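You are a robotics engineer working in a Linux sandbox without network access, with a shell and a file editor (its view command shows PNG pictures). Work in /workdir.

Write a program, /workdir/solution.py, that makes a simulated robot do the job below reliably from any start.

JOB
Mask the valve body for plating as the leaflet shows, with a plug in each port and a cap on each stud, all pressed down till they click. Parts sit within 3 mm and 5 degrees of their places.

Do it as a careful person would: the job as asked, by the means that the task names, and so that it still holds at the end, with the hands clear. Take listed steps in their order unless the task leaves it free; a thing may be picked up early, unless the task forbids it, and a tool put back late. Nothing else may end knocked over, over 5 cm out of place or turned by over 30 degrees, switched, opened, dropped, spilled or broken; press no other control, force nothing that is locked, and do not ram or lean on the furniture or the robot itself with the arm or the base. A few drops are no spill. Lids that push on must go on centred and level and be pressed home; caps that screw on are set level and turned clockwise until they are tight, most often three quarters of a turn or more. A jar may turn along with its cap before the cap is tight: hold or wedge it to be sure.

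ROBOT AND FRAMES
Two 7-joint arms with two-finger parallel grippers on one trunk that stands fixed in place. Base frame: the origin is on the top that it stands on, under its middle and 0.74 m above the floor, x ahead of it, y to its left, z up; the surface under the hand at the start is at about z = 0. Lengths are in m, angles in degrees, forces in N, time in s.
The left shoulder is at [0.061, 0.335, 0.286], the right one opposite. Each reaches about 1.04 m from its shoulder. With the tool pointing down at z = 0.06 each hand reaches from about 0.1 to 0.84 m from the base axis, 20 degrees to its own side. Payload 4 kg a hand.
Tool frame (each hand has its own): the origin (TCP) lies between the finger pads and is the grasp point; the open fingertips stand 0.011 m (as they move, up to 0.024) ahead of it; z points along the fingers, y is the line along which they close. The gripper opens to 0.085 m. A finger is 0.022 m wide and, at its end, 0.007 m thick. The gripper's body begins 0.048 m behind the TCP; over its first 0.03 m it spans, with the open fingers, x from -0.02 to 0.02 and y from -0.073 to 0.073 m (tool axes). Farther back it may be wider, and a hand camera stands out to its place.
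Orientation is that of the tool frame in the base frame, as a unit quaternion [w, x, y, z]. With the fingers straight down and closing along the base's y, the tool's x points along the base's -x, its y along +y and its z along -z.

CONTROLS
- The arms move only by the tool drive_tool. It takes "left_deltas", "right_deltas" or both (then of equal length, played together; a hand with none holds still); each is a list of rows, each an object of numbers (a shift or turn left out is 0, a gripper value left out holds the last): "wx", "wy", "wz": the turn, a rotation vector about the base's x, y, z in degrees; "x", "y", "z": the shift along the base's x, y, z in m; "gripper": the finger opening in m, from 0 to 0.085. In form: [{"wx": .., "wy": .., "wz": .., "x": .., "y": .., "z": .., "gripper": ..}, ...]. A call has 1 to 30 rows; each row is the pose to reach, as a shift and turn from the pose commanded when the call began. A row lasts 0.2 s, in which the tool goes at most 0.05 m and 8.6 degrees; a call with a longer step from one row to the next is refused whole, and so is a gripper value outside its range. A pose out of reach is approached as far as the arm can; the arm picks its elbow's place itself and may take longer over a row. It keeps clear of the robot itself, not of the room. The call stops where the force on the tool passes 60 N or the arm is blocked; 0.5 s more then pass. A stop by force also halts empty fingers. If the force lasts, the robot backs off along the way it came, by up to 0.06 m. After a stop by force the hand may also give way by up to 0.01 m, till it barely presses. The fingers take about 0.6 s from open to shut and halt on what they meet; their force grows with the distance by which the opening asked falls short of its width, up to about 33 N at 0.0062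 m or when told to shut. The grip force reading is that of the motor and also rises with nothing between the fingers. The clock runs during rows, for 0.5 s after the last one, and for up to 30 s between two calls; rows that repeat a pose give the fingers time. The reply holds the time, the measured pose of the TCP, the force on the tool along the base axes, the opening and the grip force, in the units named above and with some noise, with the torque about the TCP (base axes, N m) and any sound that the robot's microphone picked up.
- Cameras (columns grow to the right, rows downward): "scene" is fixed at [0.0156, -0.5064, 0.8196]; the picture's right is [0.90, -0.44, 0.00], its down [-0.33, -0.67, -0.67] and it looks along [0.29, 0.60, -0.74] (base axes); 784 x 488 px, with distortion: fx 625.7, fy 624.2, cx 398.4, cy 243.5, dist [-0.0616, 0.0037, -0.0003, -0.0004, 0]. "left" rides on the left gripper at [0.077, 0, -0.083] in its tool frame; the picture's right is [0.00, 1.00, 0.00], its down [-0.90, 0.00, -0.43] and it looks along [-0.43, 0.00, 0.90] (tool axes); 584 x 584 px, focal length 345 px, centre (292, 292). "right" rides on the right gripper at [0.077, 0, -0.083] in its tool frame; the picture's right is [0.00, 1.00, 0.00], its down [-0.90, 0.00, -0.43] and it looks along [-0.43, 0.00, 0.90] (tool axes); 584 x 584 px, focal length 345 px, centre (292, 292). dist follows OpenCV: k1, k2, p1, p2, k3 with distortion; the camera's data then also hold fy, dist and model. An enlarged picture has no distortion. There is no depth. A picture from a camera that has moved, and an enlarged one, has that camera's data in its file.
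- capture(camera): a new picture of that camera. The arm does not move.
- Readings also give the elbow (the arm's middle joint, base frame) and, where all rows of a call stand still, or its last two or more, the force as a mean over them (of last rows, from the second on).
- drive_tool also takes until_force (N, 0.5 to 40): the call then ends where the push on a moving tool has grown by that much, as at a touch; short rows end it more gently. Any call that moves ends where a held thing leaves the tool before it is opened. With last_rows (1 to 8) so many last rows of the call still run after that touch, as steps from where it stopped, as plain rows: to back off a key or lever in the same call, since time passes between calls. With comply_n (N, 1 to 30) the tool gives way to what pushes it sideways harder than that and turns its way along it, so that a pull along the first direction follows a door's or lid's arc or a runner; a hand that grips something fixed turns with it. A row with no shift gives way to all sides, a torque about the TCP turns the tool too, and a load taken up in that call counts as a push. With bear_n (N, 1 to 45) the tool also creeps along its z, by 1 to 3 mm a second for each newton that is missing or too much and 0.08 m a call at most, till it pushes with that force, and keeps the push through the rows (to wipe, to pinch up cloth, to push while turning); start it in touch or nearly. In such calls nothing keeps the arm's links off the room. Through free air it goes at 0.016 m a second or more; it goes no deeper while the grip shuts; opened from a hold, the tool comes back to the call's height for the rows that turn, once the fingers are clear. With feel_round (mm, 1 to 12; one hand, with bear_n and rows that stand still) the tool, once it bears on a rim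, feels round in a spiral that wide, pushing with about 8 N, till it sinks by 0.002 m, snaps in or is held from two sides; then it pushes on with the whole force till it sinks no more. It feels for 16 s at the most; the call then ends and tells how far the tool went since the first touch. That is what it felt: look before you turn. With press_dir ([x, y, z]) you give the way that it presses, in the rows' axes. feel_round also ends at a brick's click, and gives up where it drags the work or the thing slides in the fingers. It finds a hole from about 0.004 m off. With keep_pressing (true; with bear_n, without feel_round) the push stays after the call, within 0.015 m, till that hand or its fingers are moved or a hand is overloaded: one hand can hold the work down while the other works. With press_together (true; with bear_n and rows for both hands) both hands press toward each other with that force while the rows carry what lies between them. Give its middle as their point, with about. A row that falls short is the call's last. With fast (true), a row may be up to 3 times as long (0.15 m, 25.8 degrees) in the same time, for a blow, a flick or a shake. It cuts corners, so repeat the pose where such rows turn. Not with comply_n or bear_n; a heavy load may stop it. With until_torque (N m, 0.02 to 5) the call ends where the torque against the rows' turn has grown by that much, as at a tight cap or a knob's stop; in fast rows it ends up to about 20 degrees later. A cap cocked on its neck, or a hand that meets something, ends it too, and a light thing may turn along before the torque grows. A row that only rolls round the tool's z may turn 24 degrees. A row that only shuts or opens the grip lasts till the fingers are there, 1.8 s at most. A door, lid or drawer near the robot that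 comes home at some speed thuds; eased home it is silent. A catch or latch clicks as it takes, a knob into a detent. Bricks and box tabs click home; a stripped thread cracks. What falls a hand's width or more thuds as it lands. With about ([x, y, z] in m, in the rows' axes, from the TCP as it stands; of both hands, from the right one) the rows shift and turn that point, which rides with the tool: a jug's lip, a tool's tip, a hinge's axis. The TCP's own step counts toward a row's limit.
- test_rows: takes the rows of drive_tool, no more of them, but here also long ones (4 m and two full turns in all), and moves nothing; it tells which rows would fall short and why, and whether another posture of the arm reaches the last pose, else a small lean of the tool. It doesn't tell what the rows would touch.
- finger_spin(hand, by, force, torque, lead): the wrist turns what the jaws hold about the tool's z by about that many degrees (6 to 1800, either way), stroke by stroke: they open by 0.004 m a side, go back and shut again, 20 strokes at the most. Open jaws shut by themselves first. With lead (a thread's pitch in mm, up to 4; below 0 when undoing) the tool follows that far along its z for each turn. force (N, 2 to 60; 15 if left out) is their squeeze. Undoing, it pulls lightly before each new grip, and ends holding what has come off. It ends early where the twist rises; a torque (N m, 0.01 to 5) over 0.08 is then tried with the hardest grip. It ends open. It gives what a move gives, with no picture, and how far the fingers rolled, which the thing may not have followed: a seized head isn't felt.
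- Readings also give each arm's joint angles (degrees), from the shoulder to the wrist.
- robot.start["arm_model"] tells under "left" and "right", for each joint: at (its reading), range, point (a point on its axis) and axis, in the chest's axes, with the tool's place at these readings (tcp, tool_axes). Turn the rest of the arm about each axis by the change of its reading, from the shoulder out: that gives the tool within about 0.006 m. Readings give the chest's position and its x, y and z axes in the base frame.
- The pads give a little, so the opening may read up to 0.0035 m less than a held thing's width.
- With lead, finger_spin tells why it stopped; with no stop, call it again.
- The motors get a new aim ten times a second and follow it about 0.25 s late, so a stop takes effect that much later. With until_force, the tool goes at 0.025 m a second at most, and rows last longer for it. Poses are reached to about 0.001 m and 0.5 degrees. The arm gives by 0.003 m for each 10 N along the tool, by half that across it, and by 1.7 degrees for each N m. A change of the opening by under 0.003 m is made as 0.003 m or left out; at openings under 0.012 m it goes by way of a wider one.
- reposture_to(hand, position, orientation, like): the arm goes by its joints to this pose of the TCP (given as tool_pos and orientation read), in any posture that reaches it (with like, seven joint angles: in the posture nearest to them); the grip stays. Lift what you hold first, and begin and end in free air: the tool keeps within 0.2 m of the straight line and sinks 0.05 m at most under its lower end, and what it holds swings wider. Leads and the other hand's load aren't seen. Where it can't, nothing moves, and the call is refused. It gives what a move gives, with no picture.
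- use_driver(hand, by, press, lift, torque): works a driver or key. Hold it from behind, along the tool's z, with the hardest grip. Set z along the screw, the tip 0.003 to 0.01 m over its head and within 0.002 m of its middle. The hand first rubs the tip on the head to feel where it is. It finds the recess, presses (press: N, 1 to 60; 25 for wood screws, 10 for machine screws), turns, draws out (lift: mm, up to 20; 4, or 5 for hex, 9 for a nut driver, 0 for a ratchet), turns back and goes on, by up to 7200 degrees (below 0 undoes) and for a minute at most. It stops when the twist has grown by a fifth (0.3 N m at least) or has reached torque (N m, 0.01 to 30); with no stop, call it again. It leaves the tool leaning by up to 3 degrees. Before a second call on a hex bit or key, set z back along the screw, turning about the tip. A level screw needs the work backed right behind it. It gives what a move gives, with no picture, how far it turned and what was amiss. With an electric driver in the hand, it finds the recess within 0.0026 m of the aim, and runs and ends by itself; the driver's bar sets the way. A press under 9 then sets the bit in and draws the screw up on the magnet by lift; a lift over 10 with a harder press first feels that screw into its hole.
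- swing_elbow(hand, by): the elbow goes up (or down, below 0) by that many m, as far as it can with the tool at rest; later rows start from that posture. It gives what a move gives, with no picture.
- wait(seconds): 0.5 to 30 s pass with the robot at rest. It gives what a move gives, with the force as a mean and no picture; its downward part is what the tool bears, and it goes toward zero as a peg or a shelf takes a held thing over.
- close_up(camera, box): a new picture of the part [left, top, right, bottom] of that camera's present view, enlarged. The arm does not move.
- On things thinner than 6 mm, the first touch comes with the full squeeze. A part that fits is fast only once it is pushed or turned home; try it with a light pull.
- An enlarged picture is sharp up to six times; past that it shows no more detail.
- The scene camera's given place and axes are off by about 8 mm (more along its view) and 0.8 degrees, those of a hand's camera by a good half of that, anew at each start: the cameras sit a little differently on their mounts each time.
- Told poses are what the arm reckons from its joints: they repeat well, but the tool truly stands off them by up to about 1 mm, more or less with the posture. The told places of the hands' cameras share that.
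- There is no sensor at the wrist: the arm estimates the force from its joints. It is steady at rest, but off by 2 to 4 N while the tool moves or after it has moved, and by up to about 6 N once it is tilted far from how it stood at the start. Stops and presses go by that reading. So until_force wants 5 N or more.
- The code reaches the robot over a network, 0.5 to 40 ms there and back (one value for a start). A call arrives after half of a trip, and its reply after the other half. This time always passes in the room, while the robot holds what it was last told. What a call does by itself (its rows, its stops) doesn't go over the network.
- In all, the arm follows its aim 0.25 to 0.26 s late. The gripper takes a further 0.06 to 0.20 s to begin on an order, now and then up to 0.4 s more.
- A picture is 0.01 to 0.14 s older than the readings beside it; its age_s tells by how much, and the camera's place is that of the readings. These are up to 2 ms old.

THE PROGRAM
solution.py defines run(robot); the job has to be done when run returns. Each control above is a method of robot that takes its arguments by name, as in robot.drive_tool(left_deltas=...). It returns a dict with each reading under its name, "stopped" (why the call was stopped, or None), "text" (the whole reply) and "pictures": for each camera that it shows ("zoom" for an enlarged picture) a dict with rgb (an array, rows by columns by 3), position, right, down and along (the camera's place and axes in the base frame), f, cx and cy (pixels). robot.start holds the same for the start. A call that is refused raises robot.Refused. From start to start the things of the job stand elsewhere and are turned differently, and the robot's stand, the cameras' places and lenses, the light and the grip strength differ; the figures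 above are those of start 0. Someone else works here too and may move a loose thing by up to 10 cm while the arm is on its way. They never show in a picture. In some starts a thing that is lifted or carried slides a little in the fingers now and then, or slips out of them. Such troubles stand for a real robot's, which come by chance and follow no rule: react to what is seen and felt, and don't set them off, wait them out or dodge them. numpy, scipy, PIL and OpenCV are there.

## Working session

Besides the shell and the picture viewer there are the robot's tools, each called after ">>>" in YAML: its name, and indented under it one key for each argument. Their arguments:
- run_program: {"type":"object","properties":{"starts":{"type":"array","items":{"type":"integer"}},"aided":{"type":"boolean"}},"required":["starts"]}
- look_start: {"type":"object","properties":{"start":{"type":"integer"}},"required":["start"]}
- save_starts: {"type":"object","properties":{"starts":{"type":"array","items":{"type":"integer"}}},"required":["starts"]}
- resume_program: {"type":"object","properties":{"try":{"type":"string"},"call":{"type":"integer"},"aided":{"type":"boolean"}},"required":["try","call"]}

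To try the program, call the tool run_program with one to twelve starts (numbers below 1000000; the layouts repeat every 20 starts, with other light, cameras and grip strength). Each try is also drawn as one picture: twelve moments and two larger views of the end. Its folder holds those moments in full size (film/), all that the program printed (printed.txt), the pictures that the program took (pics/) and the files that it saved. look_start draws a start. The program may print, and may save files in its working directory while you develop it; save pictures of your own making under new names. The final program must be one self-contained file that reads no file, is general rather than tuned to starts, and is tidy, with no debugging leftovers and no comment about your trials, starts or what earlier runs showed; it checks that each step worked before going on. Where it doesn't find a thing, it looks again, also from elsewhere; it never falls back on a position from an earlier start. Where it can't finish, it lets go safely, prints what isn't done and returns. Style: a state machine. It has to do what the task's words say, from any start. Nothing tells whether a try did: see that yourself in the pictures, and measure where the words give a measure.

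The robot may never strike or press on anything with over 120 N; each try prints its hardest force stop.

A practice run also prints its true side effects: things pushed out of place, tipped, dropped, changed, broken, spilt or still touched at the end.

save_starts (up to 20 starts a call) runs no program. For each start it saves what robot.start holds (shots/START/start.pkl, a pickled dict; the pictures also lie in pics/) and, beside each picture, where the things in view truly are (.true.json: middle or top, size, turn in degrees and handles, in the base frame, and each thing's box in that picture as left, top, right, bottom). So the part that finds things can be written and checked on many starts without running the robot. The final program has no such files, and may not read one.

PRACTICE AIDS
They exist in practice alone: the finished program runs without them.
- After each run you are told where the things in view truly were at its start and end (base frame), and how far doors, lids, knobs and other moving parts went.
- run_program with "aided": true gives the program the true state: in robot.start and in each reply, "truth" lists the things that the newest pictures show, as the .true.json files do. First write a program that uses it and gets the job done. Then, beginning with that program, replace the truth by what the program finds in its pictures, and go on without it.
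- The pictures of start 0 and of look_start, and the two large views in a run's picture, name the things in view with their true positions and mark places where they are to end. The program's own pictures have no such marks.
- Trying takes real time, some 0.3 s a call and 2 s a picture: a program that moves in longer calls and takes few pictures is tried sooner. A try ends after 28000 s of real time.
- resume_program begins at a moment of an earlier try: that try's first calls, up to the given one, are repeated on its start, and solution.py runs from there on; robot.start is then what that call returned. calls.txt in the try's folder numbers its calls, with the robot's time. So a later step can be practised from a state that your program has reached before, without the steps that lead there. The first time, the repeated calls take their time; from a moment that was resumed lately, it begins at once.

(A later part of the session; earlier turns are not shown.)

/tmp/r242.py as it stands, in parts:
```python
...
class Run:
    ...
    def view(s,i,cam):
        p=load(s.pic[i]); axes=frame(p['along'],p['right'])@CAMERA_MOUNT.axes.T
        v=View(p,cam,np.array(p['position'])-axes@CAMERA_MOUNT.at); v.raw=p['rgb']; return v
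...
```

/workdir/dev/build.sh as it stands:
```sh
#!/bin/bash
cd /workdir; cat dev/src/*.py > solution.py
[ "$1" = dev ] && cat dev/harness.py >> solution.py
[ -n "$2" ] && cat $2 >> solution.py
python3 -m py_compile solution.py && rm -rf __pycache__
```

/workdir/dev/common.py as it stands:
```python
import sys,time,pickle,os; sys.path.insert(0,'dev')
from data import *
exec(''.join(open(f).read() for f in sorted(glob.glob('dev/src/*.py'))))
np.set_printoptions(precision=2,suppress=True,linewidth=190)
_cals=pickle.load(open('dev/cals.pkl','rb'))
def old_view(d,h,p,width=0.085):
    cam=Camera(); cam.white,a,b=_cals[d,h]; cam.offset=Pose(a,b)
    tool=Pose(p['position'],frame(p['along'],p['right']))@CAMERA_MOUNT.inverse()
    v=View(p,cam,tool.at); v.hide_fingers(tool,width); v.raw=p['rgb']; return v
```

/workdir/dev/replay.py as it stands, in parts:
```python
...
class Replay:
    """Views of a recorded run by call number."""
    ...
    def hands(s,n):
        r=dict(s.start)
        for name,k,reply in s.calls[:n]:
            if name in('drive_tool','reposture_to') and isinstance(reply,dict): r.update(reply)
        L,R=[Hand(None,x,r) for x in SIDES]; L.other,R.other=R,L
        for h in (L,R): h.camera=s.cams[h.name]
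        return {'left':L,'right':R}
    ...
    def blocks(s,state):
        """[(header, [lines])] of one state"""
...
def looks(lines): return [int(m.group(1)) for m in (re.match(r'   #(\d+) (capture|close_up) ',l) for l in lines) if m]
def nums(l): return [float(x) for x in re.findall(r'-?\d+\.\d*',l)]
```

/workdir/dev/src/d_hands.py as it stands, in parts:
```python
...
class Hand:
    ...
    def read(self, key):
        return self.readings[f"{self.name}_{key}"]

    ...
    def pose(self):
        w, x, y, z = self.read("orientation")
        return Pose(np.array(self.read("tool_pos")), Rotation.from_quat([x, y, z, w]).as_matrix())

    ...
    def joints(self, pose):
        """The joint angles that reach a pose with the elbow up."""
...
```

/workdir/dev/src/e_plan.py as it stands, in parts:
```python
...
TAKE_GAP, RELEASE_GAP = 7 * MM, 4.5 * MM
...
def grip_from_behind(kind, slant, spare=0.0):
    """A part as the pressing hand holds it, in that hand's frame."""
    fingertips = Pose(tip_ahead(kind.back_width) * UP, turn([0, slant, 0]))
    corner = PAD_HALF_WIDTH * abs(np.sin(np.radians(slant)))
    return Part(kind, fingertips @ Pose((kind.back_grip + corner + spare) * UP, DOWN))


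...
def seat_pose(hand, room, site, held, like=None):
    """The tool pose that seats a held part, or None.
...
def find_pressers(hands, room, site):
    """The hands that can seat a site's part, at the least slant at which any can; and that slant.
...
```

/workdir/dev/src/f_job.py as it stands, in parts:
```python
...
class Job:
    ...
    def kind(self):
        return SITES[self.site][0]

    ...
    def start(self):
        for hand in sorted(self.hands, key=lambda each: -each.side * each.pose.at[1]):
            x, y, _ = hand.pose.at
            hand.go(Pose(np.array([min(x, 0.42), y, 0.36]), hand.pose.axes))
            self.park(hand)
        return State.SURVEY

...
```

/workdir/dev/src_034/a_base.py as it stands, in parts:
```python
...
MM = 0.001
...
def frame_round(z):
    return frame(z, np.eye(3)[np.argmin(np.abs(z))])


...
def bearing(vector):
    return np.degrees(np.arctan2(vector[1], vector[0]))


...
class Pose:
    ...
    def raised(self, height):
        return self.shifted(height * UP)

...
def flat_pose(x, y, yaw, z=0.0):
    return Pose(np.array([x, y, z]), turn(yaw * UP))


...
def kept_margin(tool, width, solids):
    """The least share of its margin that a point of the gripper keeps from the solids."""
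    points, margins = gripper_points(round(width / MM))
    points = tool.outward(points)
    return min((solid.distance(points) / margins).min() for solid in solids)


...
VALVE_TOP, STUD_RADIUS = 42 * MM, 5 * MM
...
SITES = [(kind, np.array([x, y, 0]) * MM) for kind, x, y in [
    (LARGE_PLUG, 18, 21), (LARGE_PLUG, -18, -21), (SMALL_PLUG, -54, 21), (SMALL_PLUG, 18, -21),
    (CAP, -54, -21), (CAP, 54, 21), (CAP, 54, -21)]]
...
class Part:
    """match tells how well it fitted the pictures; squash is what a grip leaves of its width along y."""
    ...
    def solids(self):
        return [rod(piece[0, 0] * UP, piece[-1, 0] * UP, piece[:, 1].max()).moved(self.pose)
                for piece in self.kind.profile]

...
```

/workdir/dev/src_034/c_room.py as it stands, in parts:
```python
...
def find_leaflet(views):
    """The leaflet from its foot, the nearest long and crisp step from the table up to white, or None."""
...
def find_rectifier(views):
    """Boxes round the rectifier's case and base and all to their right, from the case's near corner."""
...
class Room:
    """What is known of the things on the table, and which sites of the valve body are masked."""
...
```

```bash
cd /workdir && cat > /tmp/pr.py <<'EOF'
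exec(open('dev/capset.py').read().split('def episodes')[0])
import glob
from multiprocessing import Pool
runs={}
for run in sorted(glob.glob('runs/01[134569]_*')): runs[int(run.split('start')[1])%20]=run
def one(lay):
    r=Replay(runs[lay]); room=Room(); views=[r.view(n) for n in looks(r.blocks('SURVEY')[0][1])]
    room.leaflet=find_leaflet(views); room.rectifier=find_rectifier(views)
    v=nums([l for l in r.log if l.startswith('VALVE')][0]); hs=list(r.hands(10).values()); out=[]
    room.valve=flat_pose(v[0]*MM,v[1]*MM,v[3],VALVE_TOP)
    for site in range(7):
        room.filled=set(range(site)); kind=SITES[site][0]
        seats=[seat_pose(h,room,site,grip_from_behind(kind,0)) for h in hs]
        old=''.join(h.name[0] for h,s in zip(hs,seats) if s is not None)
        p,sl=find_pressers(hs,room,site); new=''.join(h.name[0] for h in p)
        out.append(('%s'%old if old==new else '%s->%s'%(old,new))+'(%s)'%','.join('%.0f'%h.joints(s)[3] for h,s in zip(hs,seats) if s is not None))
    return '%2d %s'%(lay,'  '.join(out))
with Pool(os.cpu_count()) as p: print('\n'.join(p.map(one,sorted(runs))))
EOF
timeout 500 python3 /tmp/pr.py
```

```text
 0 lr(114,132)  lr(104,140)  lr->l(107,143)  lr(107,134)  l(99)  lr(117,125)  lr(110,128)
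 1 lr(110,118)  lr(119,117)  lr(121,107)  lr(113,123)  lr(125,110)  lr(103,123)  lr(107,128)
 2 lr(94,133)  lr(99,139)  lr(108,130)  lr(91,140)  lr(105,137)  lr(86,133)  lr(83,140)
 3 lr(112,131)  lr(104,140)  lr(111,139)  lr(104,136)  lr->l(103,144)  lr(112,126)  lr(103,131)
 4 lr(101,125)  lr(111,125)  lr(113,115)  lr(105,130)  lr(117,119)  lr(94,130)  lr(98,135)
 5 lr(117,111)  lr(127,109)  lr(128,98)  lr(122,115)  lr(132,102)  lr(111,116)  lr(115,120)
 6 lr(124,103)  lr(130,92)  lr(121,88)  lr(131,99)  lr(128,84)  lr(123,109)  lr(131,105)
 7 lr(102,126)  lr(105,116)  lr(93,117)  lr(109,120)  lr(100,111)  lr(105,129)  lr(112,123)
 8 lr(106,116)  lr(114,107)  lr(105,102)  lr(115,113)  lr(113,99)  lr(106,122)  lr(114,119)
 9 lr(130,101)  lr(128,111)  lr(137,106)  lr(124,109)  lr(130,113)  lr(125,98)  lr(119,105)
10 lr(126,117)  lr(129,107)  lr(119,112)  lr(133,109)  lr(124,105)  lr(129,118)  lr(135,110)
11 lr(101,128)  lr(105,118)  lr(94,118)  lr(108,122)  lr(101,113)  lr(103,132)  lr(111,126)
12 lr(110,131)  lr(104,140)  lr(114,135)  lr(102,137)  lr(106,141)  lr(106,127)  lr(99,133)
13 lr(123,127)  lr(123,121)  lr(113,129)  lr(128,120)  lr(118,121)  lr(126,125)  lr(132,118)
14 lr(105,107)  lr(106,117)  lr(116,111)  lr(100,115)  lr(111,119)  lr(98,104)  lr(93,111)
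15 lr(112,133)  lr(105,131)  lr(97,141)  lr(112,127)  lr(97,134)  lr(118,128)  lr(118,123)
16 lr(111,114)  lr(121,113)  lr(122,102)  lr(115,118)  lr(126,106)  lr(105,119)  lr(109,124)
17 l(49)  l(60)  l(41)  l(63)  lr->l(56,143)  l(51)  l(65)
18 lr(120,103)  lr(121,91)  lr(111,93)  lr(125,96)  lr(116,86)  lr(123,106)  lr(129,99)
19 lr(74,126)  lr(87,127)  lr(88,117)  lr(80,132)  lr(94,122)  lr(66,129)  lr(72,135)
```

```bash
cd /workdir && cat > /tmp/pr2.py <<'EOF'
exec(open('/tmp/pr.py').read().split('def one')[0])
rng=np.random.default_rng(0)
for lay,site in ((0,2),(3,4),(17,4)):
    r=Replay(runs[lay]); room=Room(); views=[r.view(n) for n in looks(r.blocks('SURVEY')[0][1])]
    room.leaflet=find_leaflet(views); room.rectifier=find_rectifier(views)
    v=nums([l for l in r.log if l.startswith('VALVE')][0]); hs=list(r.hands(10).values())
    room.filled=set(range(site)); kind=SITES[site][0]
    for h in hs:
        ks=[]
        for k in range(10):
            room.valve=flat_pose(v[0]*MM+rng.normal()*.0006,v[1]*MM+rng.normal()*.0006,v[3],VALVE_TOP)
            held=grip_from_behind(kind,0,rng.uniform(0,6)*MM); held=Part(kind,Pose(held.pose.at+rng.normal(size=3)*[.0015,.0008,0],frame_round(np.r_[rng.normal(size=2)*[.04,.01],-1])))
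            p=seat_pose(h,room,site,held)
            ks.append('--' if p is None else '%.0f:%.1f'%(bearing(p.axes[:,0]),min(kept_margin(p.raised(z),kind.back_width+2*RELEASE_GAP,room.solids()) for z in (0,.025,.05))))
        print(lay,site,h.name,*ks)
EOF
timeout 500 python3 /tmp/pr2.py
```

```text
0 2 left 20:1.9 20:2.6 20:2.1 20:2.4 20:2.0 20:1.8 20:2.3 20:2.1 20:2.0 20:2.0
0 2 right 20:2.1 20:2.4 20:2.2 20:2.3 20:2.1 20:2.4 20:2.0 20:2.2 20:2.3 20:2.2
3 4 left 43:4.5 43:4.3 43:4.2 43:4.4 43:4.2 43:4.2 43:4.2 43:4.3 43:4.1 43:4.4
3 4 right -13:4.9 -17:5.3 43:4.2 43:4.1 43:4.4 43:4.0 -5:4.9 -9:4.8 15:4.1 43:4.2
17 4 left -155:4.7 -155:5.2 -155:4.5 -155:5.3 -155:4.6 -155:5.0 -155:5.0 -155:5.3 -155:4.9 -155:5.2
17 4 right -99:1.3 -175:5.0 -111:2.3 -151:4.6 -115:2.1 -155:4.8 -151:5.2 145:5.0 -155:4.9 -155:5.4
```

```bash
cd /workdir && dev/build.sh && cp solution.py dev/final_037.py && rm -rf dev/src_037 && cp -r dev/src dev/src_037 && awk 'length>120' solution.py | wc -l && diff dev/final_034.py solution.py; python3 -m pyflakes solution.py 2>&1 | head; md5sum solution.py
```

```text
0
541a542,546
> def settled(part):
>     """A part that seems to be all but on the table is on it."""
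>     return part.shifted(-part.lowest * UP) if part.lowest < 4 * MM else part
> 
> 
555c560,568
<     return part.shifted(-part.lowest * UP) if part.lowest < 4 * MM else part
---
>     return settled(part)
> 
> 
> def revised(part, views):
>     """The part anew, if with the last and nearest view it proves to lie higher, lower or reversed; else None."""
>     freed = settled(fit_part(part, views[-1:], sloping_like(part)))
>     if abs(freed.lowest - part.lowest) > 3 * MM and freed.match > part.match + 0.12:
>         return freed
>     return part.turned_round() if part.kind is CAP and not faces_right_way(part, views) else None
845c858,859
< JOINT_LIMITS, LEAST_BEND = np.array([172, 124, 172, 144, 172, 115, 170]), 15
---
> JOINT_LIMITS = np.array([172, 124, 172, 144, 172, 115, 170])
> LEAST_BEND, EASY_BEND = 15, 142.5                   # of the elbow
1103c1117,1120
<     """The hands that can seat a site's part, at the least slant at which any can; and that slant."""
---
>     """The hands that can seat a site's part, at the least slant at which any can; and that slant.
> 
>     A hand whose elbow is all but folded there has no room to line the part up, and is the last choice.
>     """
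1105,1108c1122,1125
<         held = grip_from_behind(SITES[site][0], slant)
<         pressers = [hand for hand in hands if seat_pose(hand, room, site, held) is not None]
<         if pressers:
<             return pressers, slant
---
>         seats = [(hand, seat_pose(hand, room, site, grip_from_behind(SITES[site][0], slant))) for hand in hands]
>         bends = {hand: hand.joints(seat)[3] for hand, seat in seats if seat is not None}
>         if bends:
>             return [hand for hand, bend in bends.items() if bend < EASY_BEND] or list(bends), slant
1509c1526,1527
<         if part.kind is CAP and not faces_right_way(part, self.views):
---
>         otherwise = revised(seen, self.views)
>         if otherwise is not None:
1511c1529
<             self.part = part.turned_round()
---
>             self.part = otherwise
1604c1622
<         raise Setback("the valve body can't be made out")
---
>         raise Setback(f"the {self.kind.name} can't be lined up with its site")
python3.13: No module named pyflakes
0ae34cf6a6cf2e8e1ab7826da5bcbf37  solution.py
```

>>> run_program:
  starts: [250,251,252,253,254,255,256,257,258,259,260,263]

```text
start 250: the program ran to its end; ended at 787 s after 442 calls; force stops 0; side effects: none; picture: runs/037_start250/film.png
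truly, at the start (base frame, m): valve body middle [0.214, 0.047, 0.032], turned 175.0 degrees; large masking plug middle [0.407, 0.182, 0.01], turned -124.0 degrees; large masking plug middle [0.2, 0.163, 0.01], turned -85.0 degrees; small masking plug middle [0.195, 0.329, 0.008], turned -78.0 degrees; small masking plug middle [0.308, 0.179, 0.008], turned 4.0 degrees; masking cap middle [0.275, -0.14, 0.009], turned -112.0 degrees; masking cap middle [0.187, -0.038, 0.009], turned -168.0 degrees; masking cap middle [0.331, 0.002, 0.009], turned -21.0 degrees; thumb nut middle [0.367, 0.456, 0.026], turned -90.0 degrees; rod cap middle [0.367, 0.512, 0.028], turned -90.0 degrees; contact rod middle [0.367, 0.624, 0.074], turned -90.0 degrees; thumb nut middle [0.305, 0.456, 0.026], turned -90.0 degrees; bearing bush middle [0.367, 0.568, 0.017], turned -90.0 degrees; contact disc middle [0.305, 0.512, 0.022], turned -90.0 degrees; cap board middle [0.28, -0.07, 0.012], turned -90.0 degrees; masking leaflet middle [0.555, 0.118, 0.133], turned -93.0 degrees
truly, at the end (base frame, m): valve body middle [0.214, 0.047, 0.032], turned 175.0 degrees; large masking plug middle [0.234, 0.066, 0.049], turned -60.0 degrees; large masking plug middle [0.194, 0.028, 0.049], turned -47.0 degrees; small masking plug middle [0.198, 0.07, 0.049], turned -145.0 degrees; small masking plug middle [0.266, 0.021, 0.049], turned -110.0 degrees; masking cap middle [0.158, 0.031, 0.056], turned -69.0 degrees; masking cap middle [0.162, 0.073, 0.056], turned -61.0 degrees; masking cap middle [0.27, 0.063, 0.056], turned -63.0 degrees; spacer middle [0.243, 0.624, 0.026], turned -90.0 degrees; spacer middle [0.243, 0.568, 0.026], turned -90.0 degrees; cap board middle [0.28, -0.07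, 0.012], turned -90.0 degrees; spacer middle [0.243, 0.512, 0.026], turned -90.0 degrees; contact disc middle [0.305, 0.624, 0.022], turned -90.0 degrees; contact disc middle [0.305, 0.568, 0.022], turned -90.0 degrees; plug holder middle [0.295, 0.25, 0.011], turned -90.0 degrees; thumb nut middle [0.243, 0.456, 0.026], turned -90.0 degrees
PICK: the left hand didn't get hold of the cap
The valve body is masked.

start 251: the program ran to its end; ended at 794 s after 451 calls; force stops 0; side effects: none; picture: runs/037_start251/film.png
truly, at the start (base frame, m): valve body middle [0.286, -0.063, 0.032], turned -176.0 degrees; large masking plug middle [0.321, 0.024, 0.01], turned -108.0 degrees; large masking plug middle [0.362, -0.15, 0.01], turned -20.0 degrees; small masking plug middle [0.268, 0.188, 0.008], turned -176.0 degrees; small masking plug middle [0.337, 0.198, 0.008], turned 36.0 degrees; masking cap middle [0.161, -0.284, 0.009], turned -129.0 degrees; masking cap middle [0.41, -0.058, 0.009], turned -119.0 degrees; masking cap middle [0.156, -0.169, 0.009], turned -32.0 degrees; masking leaflet middle [0.557, -0.054, 0.133], turned -88.0 degrees; thumb nut middle [0.367, 0.306, 0.026], turned -90.0 degrees; plug holder middle [0.295, 0.1, 0.011], turned -90.0 degrees; thumb nut middle [0.305, 0.306, 0.026], turned -90.0 degrees; cap board middle [0.28, -0.22, 0.012], turned -90.0 degrees; rod cap middle [0.367, 0.362, 0.028], turned -90.0 degrees; red plug middle [0.37, -0.453, 0.007], turned 90.0 degrees; thumb nut middle [0.243, 0.306, 0.026], turned -90.0 degrees
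truly, at the end (base frame, m): valve body middle [0.286, -0.063, 0.032], turned -176.0 degrees; large masking plug middle [0.269, -0.085, 0.049], turned 113.0 degrees; large masking plug middle [0.302, -0.041, 0.049], turned 150.0 degrees; small masking plug middle [0.341, -0.08, 0.049], turned -121.0 degrees; small masking plug middle [0.266, -0.044, 0.049], turned 64.0 degrees; masking cap middle [0.231, -0.046, 0.056], turned 65.0 degrees; masking cap middle [0.338, -0.038, 0.056], turned 127.0 degrees; masking cap middle [0.234, -0.088, 0.056], turned 119.0 degrees; plug holder middle [0.295, 0.1, 0.011], turned -90.0 degrees; cap board middle [0.28, -0.22, 0.012], turned -90.0 degrees; barrel gear wheel middle [0.29, 0.64, 0.065], turned -90.0 degrees; punched panel middle [0.23, 0.81, 0.053], turned -90.0 degrees; punched panel middle [0.264, 0.81, 0.053], turned -90.0 degrees; spacer middle [0.243, 0.474, 0.026], turned -90.0 degrees; punched panel middle [0.298, 0.81, 0.053], turned -90.0 degrees; contact rod middle [0.367, 0.474, 0.074], turned -90.0 degrees
The valve body is masked.

start 252: the program ran to its end; ended at 854 s after 470 calls; force stops 0; side effects: none; picture: runs/037_start252/film.png
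truly, at the start (base frame, m): valve body middle [0.19, -0.083, 0.032], turned -2.0 degrees; large masking plug middle [0.358, -0.178, 0.01], turned 21.0 degrees; large masking plug middle [0.009, 0.101, 0.01], turned -39.0 degrees; small masking plug middle [0.301, -0.048, 0.008], turned 128.0 degrees; small masking plug middle [0.301, -0.003, 0.009], turned -115.0 degrees; masking cap middle [0.333, -0.107, 0.009], turned 80.0 degrees; masking cap middle [0.299, -0.156, 0.009], turned 12.0 degrees; masking cap middle [0.113, -0.208, 0.009], turned -121.0 degrees; masking leaflet middle [0.531, -0.08, 0.133], turned -98.0 degrees; plug holder middle [0.245, 0.1, 0.011], turned -90.0 degrees; thumb nut middle [0.317, 0.306, 0.026], turned -90.0 degrees; red plug middle [0.32, -0.453, 0.007], turned 90.0 degrees; thumb nut middle [0.255, 0.306, 0.026], turned -90.0 degrees; rod cap middle [0.317, 0.362, 0.028], turned -90.0 degrees; cap board middle [0.23, -0.22, 0.012], turned -90.0 degrees; orange plug middle [0.24, -0.483, 0.007], turned 90.0 degrees
truly, at the end (base frame, m): valve body middle [0.19, -0.084, 0.032], turned -2.0 degrees; large masking plug middle [0.209, -0.063, 0.049], turned 127.0 degrees; large masking plug middle [0.172, -0.104, 0.049], turned -2.0 degrees; small masking plug middle [0.137, -0.061, 0.049], turned 39.0 degrees; small masking plug middle [0.207, -0.105, 0.049], turned 39.0 degrees; masking cap middle [0.243, -0.107, 0.056], turned 103.0 degrees; masking cap middle [0.136, -0.102, 0.056], turned -71.0 degrees; masking cap middle [0.245, -0.065, 0.056], turned 50.0 degrees; cap board middle [0.23, -0.22, 0.012], turned -90.0 degrees; plug holder middle [0.245, 0.1, 0.011], turned -90.0 degrees; masking leaflet middle [0.531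, -0.08, 0.133], turned -98.0 degrees; orange plug middle [0.24, -0.483, 0.007], turned 90.0 degrees; black plug middle [0.16, -0.433, 0.007], turned 90.0 degrees; red plug middle [0.32, -0.453, 0.007], turned 90.0 degrees
PICK: the right hand didn't get hold of the cap
The valve body is masked.

start 253: the program ran to its end; ended at 802 s after 435 calls; force stops 0; side effects: none; picture: runs/037_start253/film.png
truly, at the start (base frame, m): valve body middle [0.159, -0.003, 0.032], turned 151.0 degrees; large masking plug middle [0.286, 0.057, 0.01], turned -59.0 degrees; large masking plug middle [0.349, -0.036, 0.01], turned 126.0 degrees; small masking plug middle [0.136, 0.252, 0.009], turned -179.0 degrees; small masking plug middle [0.245, 0.246, 0.009], turned -92.0 degrees; masking cap middle [0.132, -0.153, 0.009], turned 132.0 degrees; masking cap middle [0.303, -0.043, 0.009], turned -46.0 degrees; masking cap middle [0.352, -0.18, 0.009], turned 61.0 degrees; masking leaflet middle [0.51, -0.065, 0.133], turned -83.0 degrees; thumb nut middle [0.317, 0.356, 0.026], turned -90.0 degrees; cap board middle [0.23, -0.17, 0.012], turned -90.0 degrees; thumb nut middle [0.255, 0.356, 0.026], turned -90.0 degrees; contact disc middle [0.255, 0.412, 0.022], turned -90.0 degrees; parts board middle [0.255, 0.44, 0.013], turned -90.0 degrees; red plug middle [0.32, -0.403, 0.007], turned 90.0 degrees; barrel leaflet middle [0.524, 0.69, 0.133], turned -90.0 degrees
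truly, at the end (base frame, m): valve body middle [0.159, -0.003, 0.032], turned 151.0 degrees; large masking plug middle [0.133, -0.013, 0.049], turned 98.0 degrees; large masking plug middle [0.185, 0.007, 0.049], turned 116.0 degrees; small masking plug middle [0.197, -0.047, 0.049], turned 71.0 degrees; small masking plug middle [0.154, 0.024, 0.049], turned -144.0 degrees; masking cap middle [0.217, -0.011, 0.056], turned -102.0 degrees; masking cap middle [0.102, 0.005, 0.056], turned -96.0 degrees; masking cap middle [0.122, 0.041, 0.056], turned -150.0 degrees; plug holder middle [0.245, 0.15, 0.011], turned -90.0 degrees; cap board middle [0.23, -0.17, 0.012], turned -90.0 degrees; orange plug middle [0.24, -0.433, 0.007], turned 90.0 degrees; thumb nut middle [0.193, 0.356, 0.026], turned -90.0 degrees; black plug middle [0.16, -0.383, 0.007], turned 90.0 degrees; thumb nut middle [0.255, 0.356, 0.026], turned -90.0 degrees; red plug middle [0.32, -0.403, 0.007], turned 90.0 degrees; masking leaflet middle [0.51, -0.065, 0.133], turned -83.0 degrees
The valve body is masked.

start 254: the program ran to its end; ended at 898 s after 507 calls; force stops 0; side effects: none; picture: runs/037_start254/film.png
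truly, at the start (base frame, m): valve body middle [0.326, -0.023, 0.032], turned -20.0 degrees; large masking plug middle [0.083, -0.051, 0.01], turned -133.0 degrees; large masking plug middle [0.335, 0.144, 0.01], turned -145.0 degrees; small masking plug middle [0.418, -0.173, 0.009], turned -40.0 degrees; small masking plug middle [0.273, 0.18, 0.008], turned -86.0 degrees; masking cap middle [0.17, -0.188, 0.009], turned -20.0 degrees; masking cap middle [0.367, -0.27, 0.009], turned -4.0 degrees; masking cap middle [0.191, -0.074, 0.009], turned 150.0 degrees; masking leaflet middle [0.579, -0.107, 0.133], turned -95.0 degrees; thumb nut middle [0.367, 0.306, 0.026], turned -90.0 degrees; plug holder middle [0.295, 0.1, 0.011], turned -90.0 degrees; thumb nut middle [0.305, 0.306, 0.026], turned -90.0 degrees; rod cap middle [0.367, 0.362, 0.028], turned -90.0 degrees; cap board middle [0.28, -0.22, 0.012], turned -90.0 degrees; thumb nut middle [0.243, 0.306, 0.026], turned -90.0 degrees; contact disc middle [0.305, 0.362, 0.022], turned -90.0 degrees
truly, at the end (base frame, m): valve body middle [0.326, -0.023, 0.032], turned -20.0 degrees; large masking plug middle [0.302, -0.036, 0.049], turned 156.0 degrees; large masking plug middle [0.35, -0.009, 0.049], turned -72.0 degrees; small masking plug middle [0.336, -0.049, 0.049], turned -32.0 degrees; small masking plug middle [0.283, 0.016, 0.049], turned -124.0 degrees; masking cap middle [0.384, -0.022, 0.056], turned -88.0 degrees; masking cap middle [0.37, -0.061, 0.056], turned 49.0 degrees; masking cap middle [0.268, -0.024, 0.056], turned -89.0 degrees; masking leaflet middle [0.579, -0.107, 0.133], turned -95.0 degrees; plug holder middle [0.295, 0.1, 0.011], turned -90.0 degrees; cap board middle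 [0.28, -0.22, 0.012], turned -90.0 degrees; orange plug middle [0.29, -0.483, 0.007], turned 90.0 degrees; black plug middle [0.21, -0.433, 0.007], turned 90.0 degrees; red plug middle [0.37, -0.453, 0.007], turned 90.0 degrees; thumb nut middle [0.367, 0.306, 0.026], turned -90.0 degrees
PICK: the right hand didn't get hold of the small plug
The valve body is masked.

start 255: the program ran to its end; ended at 775 s after 420 calls; force stops 0; side effects: none; picture: runs/037_start255/film.png
truly, at the start (base frame, m): valve body middle [0.204, -0.072, 0.032], turned 110.0 degrees; large masking plug middle [0.345, -0.09, 0.01], turned -146.0 degrees; large masking plug middle [0.407, -0.185, 0.01], turned -105.0 degrees; small masking plug middle [0.327, -0.145, 0.008], turned 149.0 degrees; small masking plug middle [0.296, 0.187, 0.008], turned -65.0 degrees; masking cap middle [0.15, -0.219, 0.009], turned 115.0 degrees; masking cap middle [0.348, 0.01, 0.009], turned 30.0 degrees; masking cap middle [0.387, 0.045, 0.009], turned -163.0 degrees; thumb nut middle [0.367, 0.306, 0.026], turned -90.0 degrees; plug holder middle [0.295, 0.1, 0.011], turned -90.0 degrees; masking leaflet middle [0.577, -0.038, 0.133], turned -81.0 degrees; thumb nut middle [0.305, 0.306, 0.026], turned -90.0 degrees; rod cap middle [0.367, 0.362, 0.028], turned -90.0 degrees; thumb nut middle [0.243, 0.306, 0.026], turned -90.0 degrees; contact disc middle [0.305, 0.362, 0.022], turned -90.0 degrees; cap board middle [0.28, -0.22, 0.012], turned -90.0 degrees
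truly, at the end (base frame, m): valve body middle [0.204, -0.072, 0.032], turned 110.0 degrees; large masking plug middle [0.178, -0.062, 0.049], turned -109.0 degrees; large masking plug middle [0.23, -0.081, 0.049], turned 97.0 degrees; small masking plug middle [0.203, -0.13, 0.049], turned 9.0 degrees; small masking plug middle [0.218, -0.048, 0.049], turned -7.0 degrees; masking cap middle [0.243, -0.115, 0.056], turned -142.0 degrees; masking cap middle [0.166, -0.029, 0.056], turned -145.0 degrees; masking cap middle [0.205, -0.014, 0.056], turned 4.0 degrees; plug holder middle [0.295, 0.1, 0.011], turned -90.0 degrees; barrel gear wheel middle [0.29, 0.64, 0.065], turned -90.0 degrees; cap board middle [0.28, -0.22, 0.012], turned -90.0 degrees; contact rod middle [0.367, 0.474, 0.074], turned -90.0 degrees; contact disc middle [0.305, 0.474, 0.022], turned -90.0 degrees; spacer middle [0.243, 0.418, 0.026], turned -90.0 degrees; contact disc middle [0.305, 0.418, 0.022], turned -90.0 degrees; thumb nut middle [0.243, 0.306, 0.026], turned -90.0 degrees
PICK: the left hand didn't get hold of the cap
The valve body is masked.

start 256: the program ran to its end; ended at 1037 s after 549 calls; force stops 0; side effects: none; picture: runs/037_start256/film.png
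truly, at the start (base frame, m): valve body middle [0.273, 0.01, 0.032], turned -88.0 degrees; large masking plug middle [0.146, -0.116, 0.01], turned 170.0 degrees; large masking plug middle [0.209, 0.313, 0.01], turned -153.0 degrees; small masking plug middle [0.356, 0.026, 0.009], turned -55.0 degrees; small masking plug middle [0.13, 0.171, 0.008], turned -115.0 degrees; masking cap middle [0.251, -0.166, 0.009], turned 38.0 degrees; masking cap middle [0.377, -0.087, 0.009], turned 156.0 degrees; masking cap middle [0.147, 0.092, 0.009], turned -39.0 degrees; masking leaflet middle [0.549, 0.009, 0.133], turned -81.0 degrees; contact rod middle [0.367, 0.574, 0.074], turned -90.0 degrees; rod cap middle [0.367, 0.462, 0.028], turned -90.0 degrees; thumb nut middle [0.367, 0.406, 0.026], turned -90.0 degrees; bearing bush middle [0.367, 0.518, 0.017], turned -90.0 degrees; contact disc middle [0.305, 0.462, 0.022], turned -90.0 degrees; thumb nut middle [0.305, 0.406, 0.026], turned -90.0 degrees; contact disc middle [0.305, 0.518, 0.022], turned -90.0 degrees
truly, at the end (base frame, m): valve body middle [0.274, 0.01, 0.032], turned -88.0 degrees; large masking plug middle [0.295, -0.008, 0.049], turned 51.0 degrees; large masking plug middle [0.252, 0.027, 0.049], turned 24.0 degrees; small masking plug middle [0.293, 0.064, 0.049], turned -5.0 degrees; small masking plug middle [0.253, -0.009, 0.049], turned 65.0 degrees; masking cap middle [0.254, -0.045, 0.056], turned 84.0 degrees; masking cap middle [0.251, 0.063, 0.056], turned -98.0 degrees; masking cap middle [0.296, -0.044, 0.056], turned -168.0 degrees; cap board middle [0.28, -0.12, 0.012], turned -90.0 degrees; spacer middle [0.243, 0.574, 0.026], turned -90.0 degrees; contact rod middle [0.367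, 0.574, 0.074], turned -90.0 degrees; spacer middle [0.243, 0.518, 0.026], turned -90.0 degrees; contact disc middle [0.305, 0.574, 0.022], turned -90.0 degrees; barrel gear wheel middle [0.29, 0.74, 0.065], turned -90.0 degrees; masking leaflet middle [0.549, 0.009, 0.133], turned -81.0 degrees; contact disc middle [0.305, 0.518, 0.022], turned -90.0 degrees
PICK: the right hand didn't get through: stopped in row 5 (right hand): the held thing left the tool; the commanded pose is now the measured one
PICK: the right hand didn't get hold of the small plug
HAND_OVER: the right hand was stopped: stopped (right hand): the held thing left the tool; the commanded pose is now the measured one
The valve body is masked.

start 257: the program ran to its end; ended at 786 s after 438 calls; force stops 0; side effects: none; picture: runs/037_start257/film.png
truly, at the start (base frame, m): valve body middle [0.229, -0.295, 0.032], turned -180.0 degrees; large masking plug middle [0.227, 0.273, 0.01], turned -124.0 degrees; large masking plug middle [0.125, 0.004, 0.01], turned -122.0 degrees; small masking plug middle [0.18, 0.078, 0.008], turned -40.0 degrees; small masking plug middle [0.209, 0.014, 0.008], turned -4.0 degrees; masking cap middle [0.276, 0.039, 0.009], turned -31.0 degrees; masking cap middle [0.342, -0.212, 0.009], turned 165.0 degrees; masking cap middle [0.2, -0.024, 0.009], turned 24.0 degrees; masking leaflet middle [0.518, 0.056, 0.133], turned -100.0 degrees; red plug middle [0.32, -0.403, 0.007], turned 90.0 degrees; orange plug middle [0.24, -0.433, 0.007], turned 90.0 degrees; cap board middle [0.23, -0.17, 0.012], turned -90.0 degrees; black plug middle [0.16, -0.383, 0.007], turned 90.0 degrees; plug holder middle [0.245, 0.15, 0.011], turned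 -90.0 degrees
truly, at the end (base frame, m): valve body middle [0.229, -0.295, 0.032], turned -180.0 degrees; large masking plug middle [0.247, -0.274, 0.049], turned 155.0 degrees; large masking plug middle [0.211, -0.316, 0.049], turned -64.0 degrees; small masking plug middle [0.211, -0.274, 0.049], turned -117.0 degrees; small masking plug middle [0.283, -0.316, 0.049], turned 75.0 degrees; masking cap middle [0.175, -0.274, 0.056], turned -117.0 degrees; masking cap middle [0.283, -0.274, 0.056], turned 119.0 degrees; masking cap middle [0.175, -0.316, 0.056], turned -44.0 degrees; cap board middle [0.23, -0.17, 0.012], turned -90.0 degrees; black plug middle [0.16, -0.383, 0.007], turned 90.0 degrees; orange plug middle [0.24, -0.433, 0.007], turned 90.0 degrees; red plug middle [0.32, -0.403, 0.007], turned 90.0 degrees
The valve body is masked.

start 258: the program ran to its end; ended at 811 s after 469 calls; force stops 0; side effects: none; picture: runs/037_start258/film.png
truly, at the start (base frame, m): valve body middle [0.321, 0.077, 0.032], turned -176.0 degrees; large masking plug middle [0.336, -0.083, 0.01], turned 24.0 degrees; small masking plug middle [0.166, 0.017, 0.009], turned 61.0 degrees; small masking plug middle [0.099, 0.015, 0.008], turned 145.0 degrees; masking cap middle [0.319, -0.007, 0.009], turned 54.0 degrees; masking cap middle [0.202, -0.076, 0.009], turned 111.0 degrees; masking cap middle [0.134, -0.086, 0.023], turned 126.0 degrees; masking leaflet middle [0.566, 0.069, 0.133], turned -92.0 degrees; plug holder middle [0.295, 0.2, 0.011], turned -90.0 degrees; red plug middle [0.37, -0.353, 0.007], turned 90.0 degrees; thumb nut middle [0.367, 0.406, 0.026], turned -90.0 degrees; thumb nut middle [0.305, 0.406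, 0.026], turned -90.0 degrees; cap board middle [0.146, -0.106, 0.012], turned -99.0 degrees; orange plug middle [0.29, -0.383, 0.007], turned 90.0 degrees; black plug middle [0.21, -0.333, 0.007], turned 90.0 degrees; rod cap middle [0.367, 0.462, 0.028], turned -90.0 degrees
truly, at the end (base frame, m): valve body middle [0.321, 0.077, 0.032], turned -176.0 degrees; large masking plug middle [0.304, 0.055, 0.049], turned -59.0 degrees; large masking plug middle [0.338, 0.099, 0.049], turned 161.0 degrees; small masking plug middle [0.376, 0.059, 0.049], turned -118.0 degrees; small masking plug middle [0.302, 0.097, 0.049], turned -158.0 degrees; masking cap middle [0.373, 0.101, 0.056], turned -54.0 degrees; masking cap middle [0.268, 0.053, 0.056], turned 11.0 degrees; masking cap middle [0.266, 0.095, 0.056], turned 69.0 degrees; plug holder middle [0.295, 0.2, 0.011], turned -90.0 degrees; spacer middle [0.243, 0.574, 0.026], turned -90.0 degrees; contact rod middle [0.367, 0.574, 0.074], turned -90.0 degrees; spacer middle [0.243, 0.518, 0.026], turned -90.0 degrees; contact disc middle [0.305, 0.574, 0.022], turned -90.0 degrees; masking leaflet middle [0.566, 0.069, 0.133], turned -92.0 degrees; barrel gear wheel middle [0.29, 0.74, 0.065], turned -90.0 degrees; cap board middle [0.146, -0.106, 0.012], turned -99.0 degrees
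The valve body is masked.

start 259: the program ran to its end; ended at 746 s after 445 calls; force stops 0; side effects: none; picture: runs/037_start259/film.png
truly, at the start (base frame, m): valve body middle [0.335, -0.15, 0.032], turned -96.0 degrees; large masking plug middle [0.09, 0.05, 0.01], turned -69.0 degrees; large masking plug middle [0.156, -0.214, 0.01], turned 100.0 degrees; small masking plug middle [0.324, 0.136, 0.008], turned 36.0 degrees; small masking plug middle [0.388, 0.018, 0.008], turned 91.0 degrees; masking cap middle [0.168, -0.078, 0.009], turned 27.0 degrees; masking cap middle [0.228, -0.289, 0.023], turned 141.0 degrees; masking cap middle [0.194, -0.021, 0.009], turned -112.0 degrees; masking leaflet middle [0.551, -0.106, 0.133], turned -85.0 degrees; red plug middle [0.37, -0.503, 0.007], turned 90.0 degrees; orange plug middle [0.29, -0.533, 0.007], turned 90.0 degrees; plug holder middle [0.295, 0.05, 0.011], turned -90.0 degrees; black plug middle [0.21, -0.483, 0.007], turned 90.0 degrees; cap board middle [0.292, -0.306, 0.012], turned -115.0 degrees
truly, at the end (base frame, m): valve body middle [0.335, -0.15, 0.032], turned -96.0 degrees; large masking plug middle [0.316, -0.13, 0.049], turned -98.0 degrees; large masking plug middle [0.354, -0.171, 0.049], turned -160.0 degrees; small masking plug middle [0.313, -0.166, 0.049], turned 147.0 degrees; small masking plug middle [0.362, -0.099, 0.049], turned 136.0 degrees; masking cap middle [0.32, -0.095, 0.056], turned -156.0 degrees; masking cap middle [0.351, -0.206, 0.056], turned 137.0 degrees; masking cap middle [0.309, -0.202, 0.056], turned 142.0 degrees; cap board middle [0.292, -0.306, 0.012], turned -115.0 degrees; masking leaflet middle [0.551, -0.106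, 0.133], turned -85.0 degrees; plug holder middle [0.295, 0.05, 0.011], turned -90.0 degrees; contact rod middle [0.367, 0.424, 0.074], turned -90.0 degrees; contact disc middle [0.305, 0.424, 0.022], turned -90.0 degrees; black plug middle [0.21, -0.483, 0.007], turned 90.0 degrees; red plug middle [0.37, -0.503, 0.007], turned 90.0 degrees; spacer middle [0.243, 0.368, 0.026], turned -90.0 degrees
PICK: the left hand didn't get hold of the cap
The valve body is masked.

start 260: the program ran to its end; ended at 690 s after 391 calls; force stops 0; side effects: none; picture: runs/037_start260/film.png
truly, at the start (base frame, m): valve body middle [0.173, -0.079, 0.032], turned 45.0 degrees; large masking plug middle [0.331, -0.006, 0.01], turned 162.0 degrees; large masking plug middle [0.186, 0.174, 0.01], turned 136.0 degrees; small masking plug middle [0.304, 0.165, 0.008], turned 20.0 degrees; small masking plug middle [0.414, -0.065, 0.008], turned 3.0 degrees; masking cap middle [0.217, 0.039, 0.009], turned 64.0 degrees; masking cap middle [0.342, -0.066, 0.009], turned 144.0 degrees; masking cap middle [0.271, 0.032, 0.009], turned 127.0 degrees; plug holder middle [0.295, 0.1, 0.011], turned -90.0 degrees; thumb nut middle [0.367, 0.306, 0.026], turned -90.0 degrees; masking leaflet middle [0.573, -0.095, 0.133], turned -96.0 degrees; thumb nut middle [0.305, 0.306, 0.026], turned -90.0 degrees; rod cap middle [0.367, 0.362, 0.028], turned -90.0 degrees; thumb nut middle [0.243, 0.306, 0.026], turned -90.0 degrees; contact disc middle [0.305, 0.362, 0.022], turned -90.0 degrees; cap board middle [0.28, -0.22, 0.012], turned -90.0 degrees
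truly, at the end (base frame, m): valve body middle [0.173, -0.079, 0.032], turned 45.0 degrees; large masking plug middle [0.171, -0.051, 0.049], turned -17.0 degrees; large masking plug middle [0.175, -0.106, 0.049], turned -152.0 degrees; small masking plug middle [0.201, -0.081, 0.049], turned -73.0 degrees; small masking plug middle [0.12, -0.102, 0.049], turned -79.0 degrees; masking cap middle [0.15, -0.132, 0.056], turned -30.0 degrees; masking cap middle [0.226, -0.055, 0.056], turned -72.0 degrees; masking cap middle [0.196, -0.026, 0.056], turned 155.0 degrees; plug holder middle [0.295, 0.1, 0.011], turned -90.0 degrees; cap board middle [0.28, -0.22, 0.012], turned -90.0 degrees; barrel gear wheel middle [0.29, 0.64, 0.065], turned -90.0 degrees; punched panel middle [0.23, 0.81, 0.053], turned -90.0 degrees; punched panel middle [0.264, 0.81, 0.053], turned -90.0 degrees; spacer middle [0.243, 0.474, 0.026], turned -90.0 degrees; punched panel middle [0.298, 0.81, 0.053], turned -90.0 degrees; contact rod middle [0.367, 0.474, 0.074], turned -90.0 degrees
The valve body is masked.

start 263: the program ran to its end; ended at 855 s after 458 calls; force stops 0; side effects: none; picture: runs/037_start263/film.png
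truly, at the start (base frame, m): valve body middle [0.18, -0.081, 0.032], turned 18.0 degrees; large masking plug middle [0.356, -0.098, 0.01], turned 70.0 degrees; large masking plug middle [0.094, 0.093, 0.01], turned -144.0 degrees; small masking plug middle [0.161, 0.076, 0.008], turned -27.0 degrees; small masking plug middle [0.247, 0.192, 0.008], turned -21.0 degrees; masking cap middle [0.355, -0.298, 0.009], turned 6.0 degrees; masking cap middle [0.209, -0.271, 0.009], turned -144.0 degrees; masking cap middle [0.302, 0.01, 0.009], turned -75.0 degrees; masking leaflet middle [0.557, -0.149, 0.133], turned -98.0 degrees; plug holder middle [0.295, 0.1, 0.011], turned -90.0 degrees; cap board middle [0.28, -0.22, 0.012], turned -90.0 degrees; thumb nut middle [0.367, 0.306, 0.026], turned -90.0 degrees; red plug middle [0.37, -0.453, 0.007], turned 90.0 degrees; thumb nut middle [0.305, 0.306, 0.026], turned -90.0 degrees; rod cap middle [0.367, 0.362, 0.028], turned -90.0 degrees; orange plug middle [0.29, -0.483, 0.007], turned 90.0 degrees
truly, at the end (base frame, m): valve body middle [0.18, -0.081, 0.032], turned 18.0 degrees; large masking plug middle [0.191, -0.055, 0.049], turned 136.0 degrees; large masking plug middle [0.169, -0.106, 0.049], turned -31.0 degrees; small masking plug middle [0.122, -0.078, 0.049], turned 71.0 degrees; small masking plug middle [0.204, -0.095, 0.049], turned 82.0 degrees; masking cap middle [0.225, -0.044, 0.056], turned 123.0 degrees; masking cap middle [0.238, -0.084, 0.056], turned 80.0 degrees; masking cap middle [0.135, -0.118, 0.056], turned -37.0 degrees; cap board middle [0.28, -0.22, 0.012], turned -90.0 degrees; plug holder middle [0.295, 0.1, 0.011], turned -90.0 degrees; barrel gear wheel middle [0.29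, 0.64, 0.065], turned -90.0 degrees; contact rod middle [0.367, 0.474, 0.074], turned -90.0 degrees; masking leaflet middle [0.557, -0.149, 0.133], turned -98.0 degrees; contact disc middle [0.305, 0.474, 0.022], turned -90.0 degrees; spacer middle [0.243, 0.418, 0.026], turned -90.0 degrees; contact disc middle [0.305, 0.418, 0.022], turned -90.0 degrees
PICK: the left hand didn't get hold of the cap
The valve body is masked.
```

```bash
cd /workdir; ls runs/037_start250; cat > /tmp/miss.py <<'EOF'
exec(open('/tmp/r242.py').read())
from PIL import Image, ImageDraw
rows=[]
for s in (250,252,254,255,256,259,263):
    r=Run('runs/037_start%d'%s)
    for m in re.finditer(r'tdzd{3,6}t',r.names):
        z=m.start()+2
        nxt=[i for i in sorted(r.pic) if i>z][:3]
        prev=[i for i in sorted(r.pic) if i<z][-3:]
        print(s,z,r.names[m.start():m.start()+26],[r.pic[i].split('/')[-1] for i in prev+[z]+nxt])
        rows.append((s,[r.pic[prev[0]],r.pic[z]]+[r.pic[i] for i in nxt[:2]]))
W=290
im=Image.new('RGB',(4*W,W*len(rows)))
for k,(s,fs) in enumerate(rows):
    for j,f in enumerate(fs):
        t=Image.open(f).convert('RGB').resize((W,W)); ImageDraw.Draw(t).text((4,4),'%d %s'%(s,f.split('/')[-1]),fill=(255,0,255)); im.paste(t,(j*W,k*W))
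im.crop((0,0,4*W,W*4)).save('/tmp/miss_a.png'); im.crop((0,W*4,4*W,W*len(rows))).save('/tmp/miss_b.png')
EOF
python3 /tmp/miss.py
```

```text
calls.txt
film
film.png
pics
printed.txt
solution.py
250 249 tdzdddddtdrczrzrtdzdddddrr ['282_left.png', '283_zoom.png', '285_zoom.png', '290_zoom.png', '299_left.png', '300_zoom.png', '302_zoom.png']
252 336 tdzdddtdrczrzrrtdzddddddrr ['375_right.png', '376_zoom.png', '378_zoom.png', '382_zoom.png', '389_right.png', '390_zoom.png', '392_zoom.png']
254 206 tdzdddddtdrrrrrczrzrrrrrrt ['237_right.png', '238_zoom.png', '240_zoom.png', '244_zoom.png', '258_left.png', '259_zoom.png', '261_zoom.png']
255 357 tdzdddtdrrcrczrzrrtdzddddd ['395_left.png', '396_zoom.png', '398_zoom.png', '404_zoom.png', '412_left.png', '414_left.png', '415_zoom.png']
256 112 tdzddddddtdrrdcrdcrrrrrrrd ['133_right.png', '134_zoom.png', '137_zoom.png', '141_zoom.png', '155_right.png', '158_right.png', '169_left.png']
256 194 tdzdddtdrrrrrrczrzrrrrrrrt ['224_right.png', '225_zoom.png', '227_zoom.png', '232_zoom.png', '245_left.png', '246_zoom.png', '248_zoom.png']
259 387 tdzdddtdrcrczrzrtdzdddddrr ['424_right.png', '425_zoom.png', '427_zoom.png', '436_zoom.png', '443_left.png', '445_left.png', '446_zoom.png']
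263 318 tdzdddtdrrrrrrczrzrtdzdddd ['358_left.png', '359_zoom.png', '362_zoom.png', '366_zoom.png', '378_right.png', '379_zoom.png', '382_zoom.png']
```

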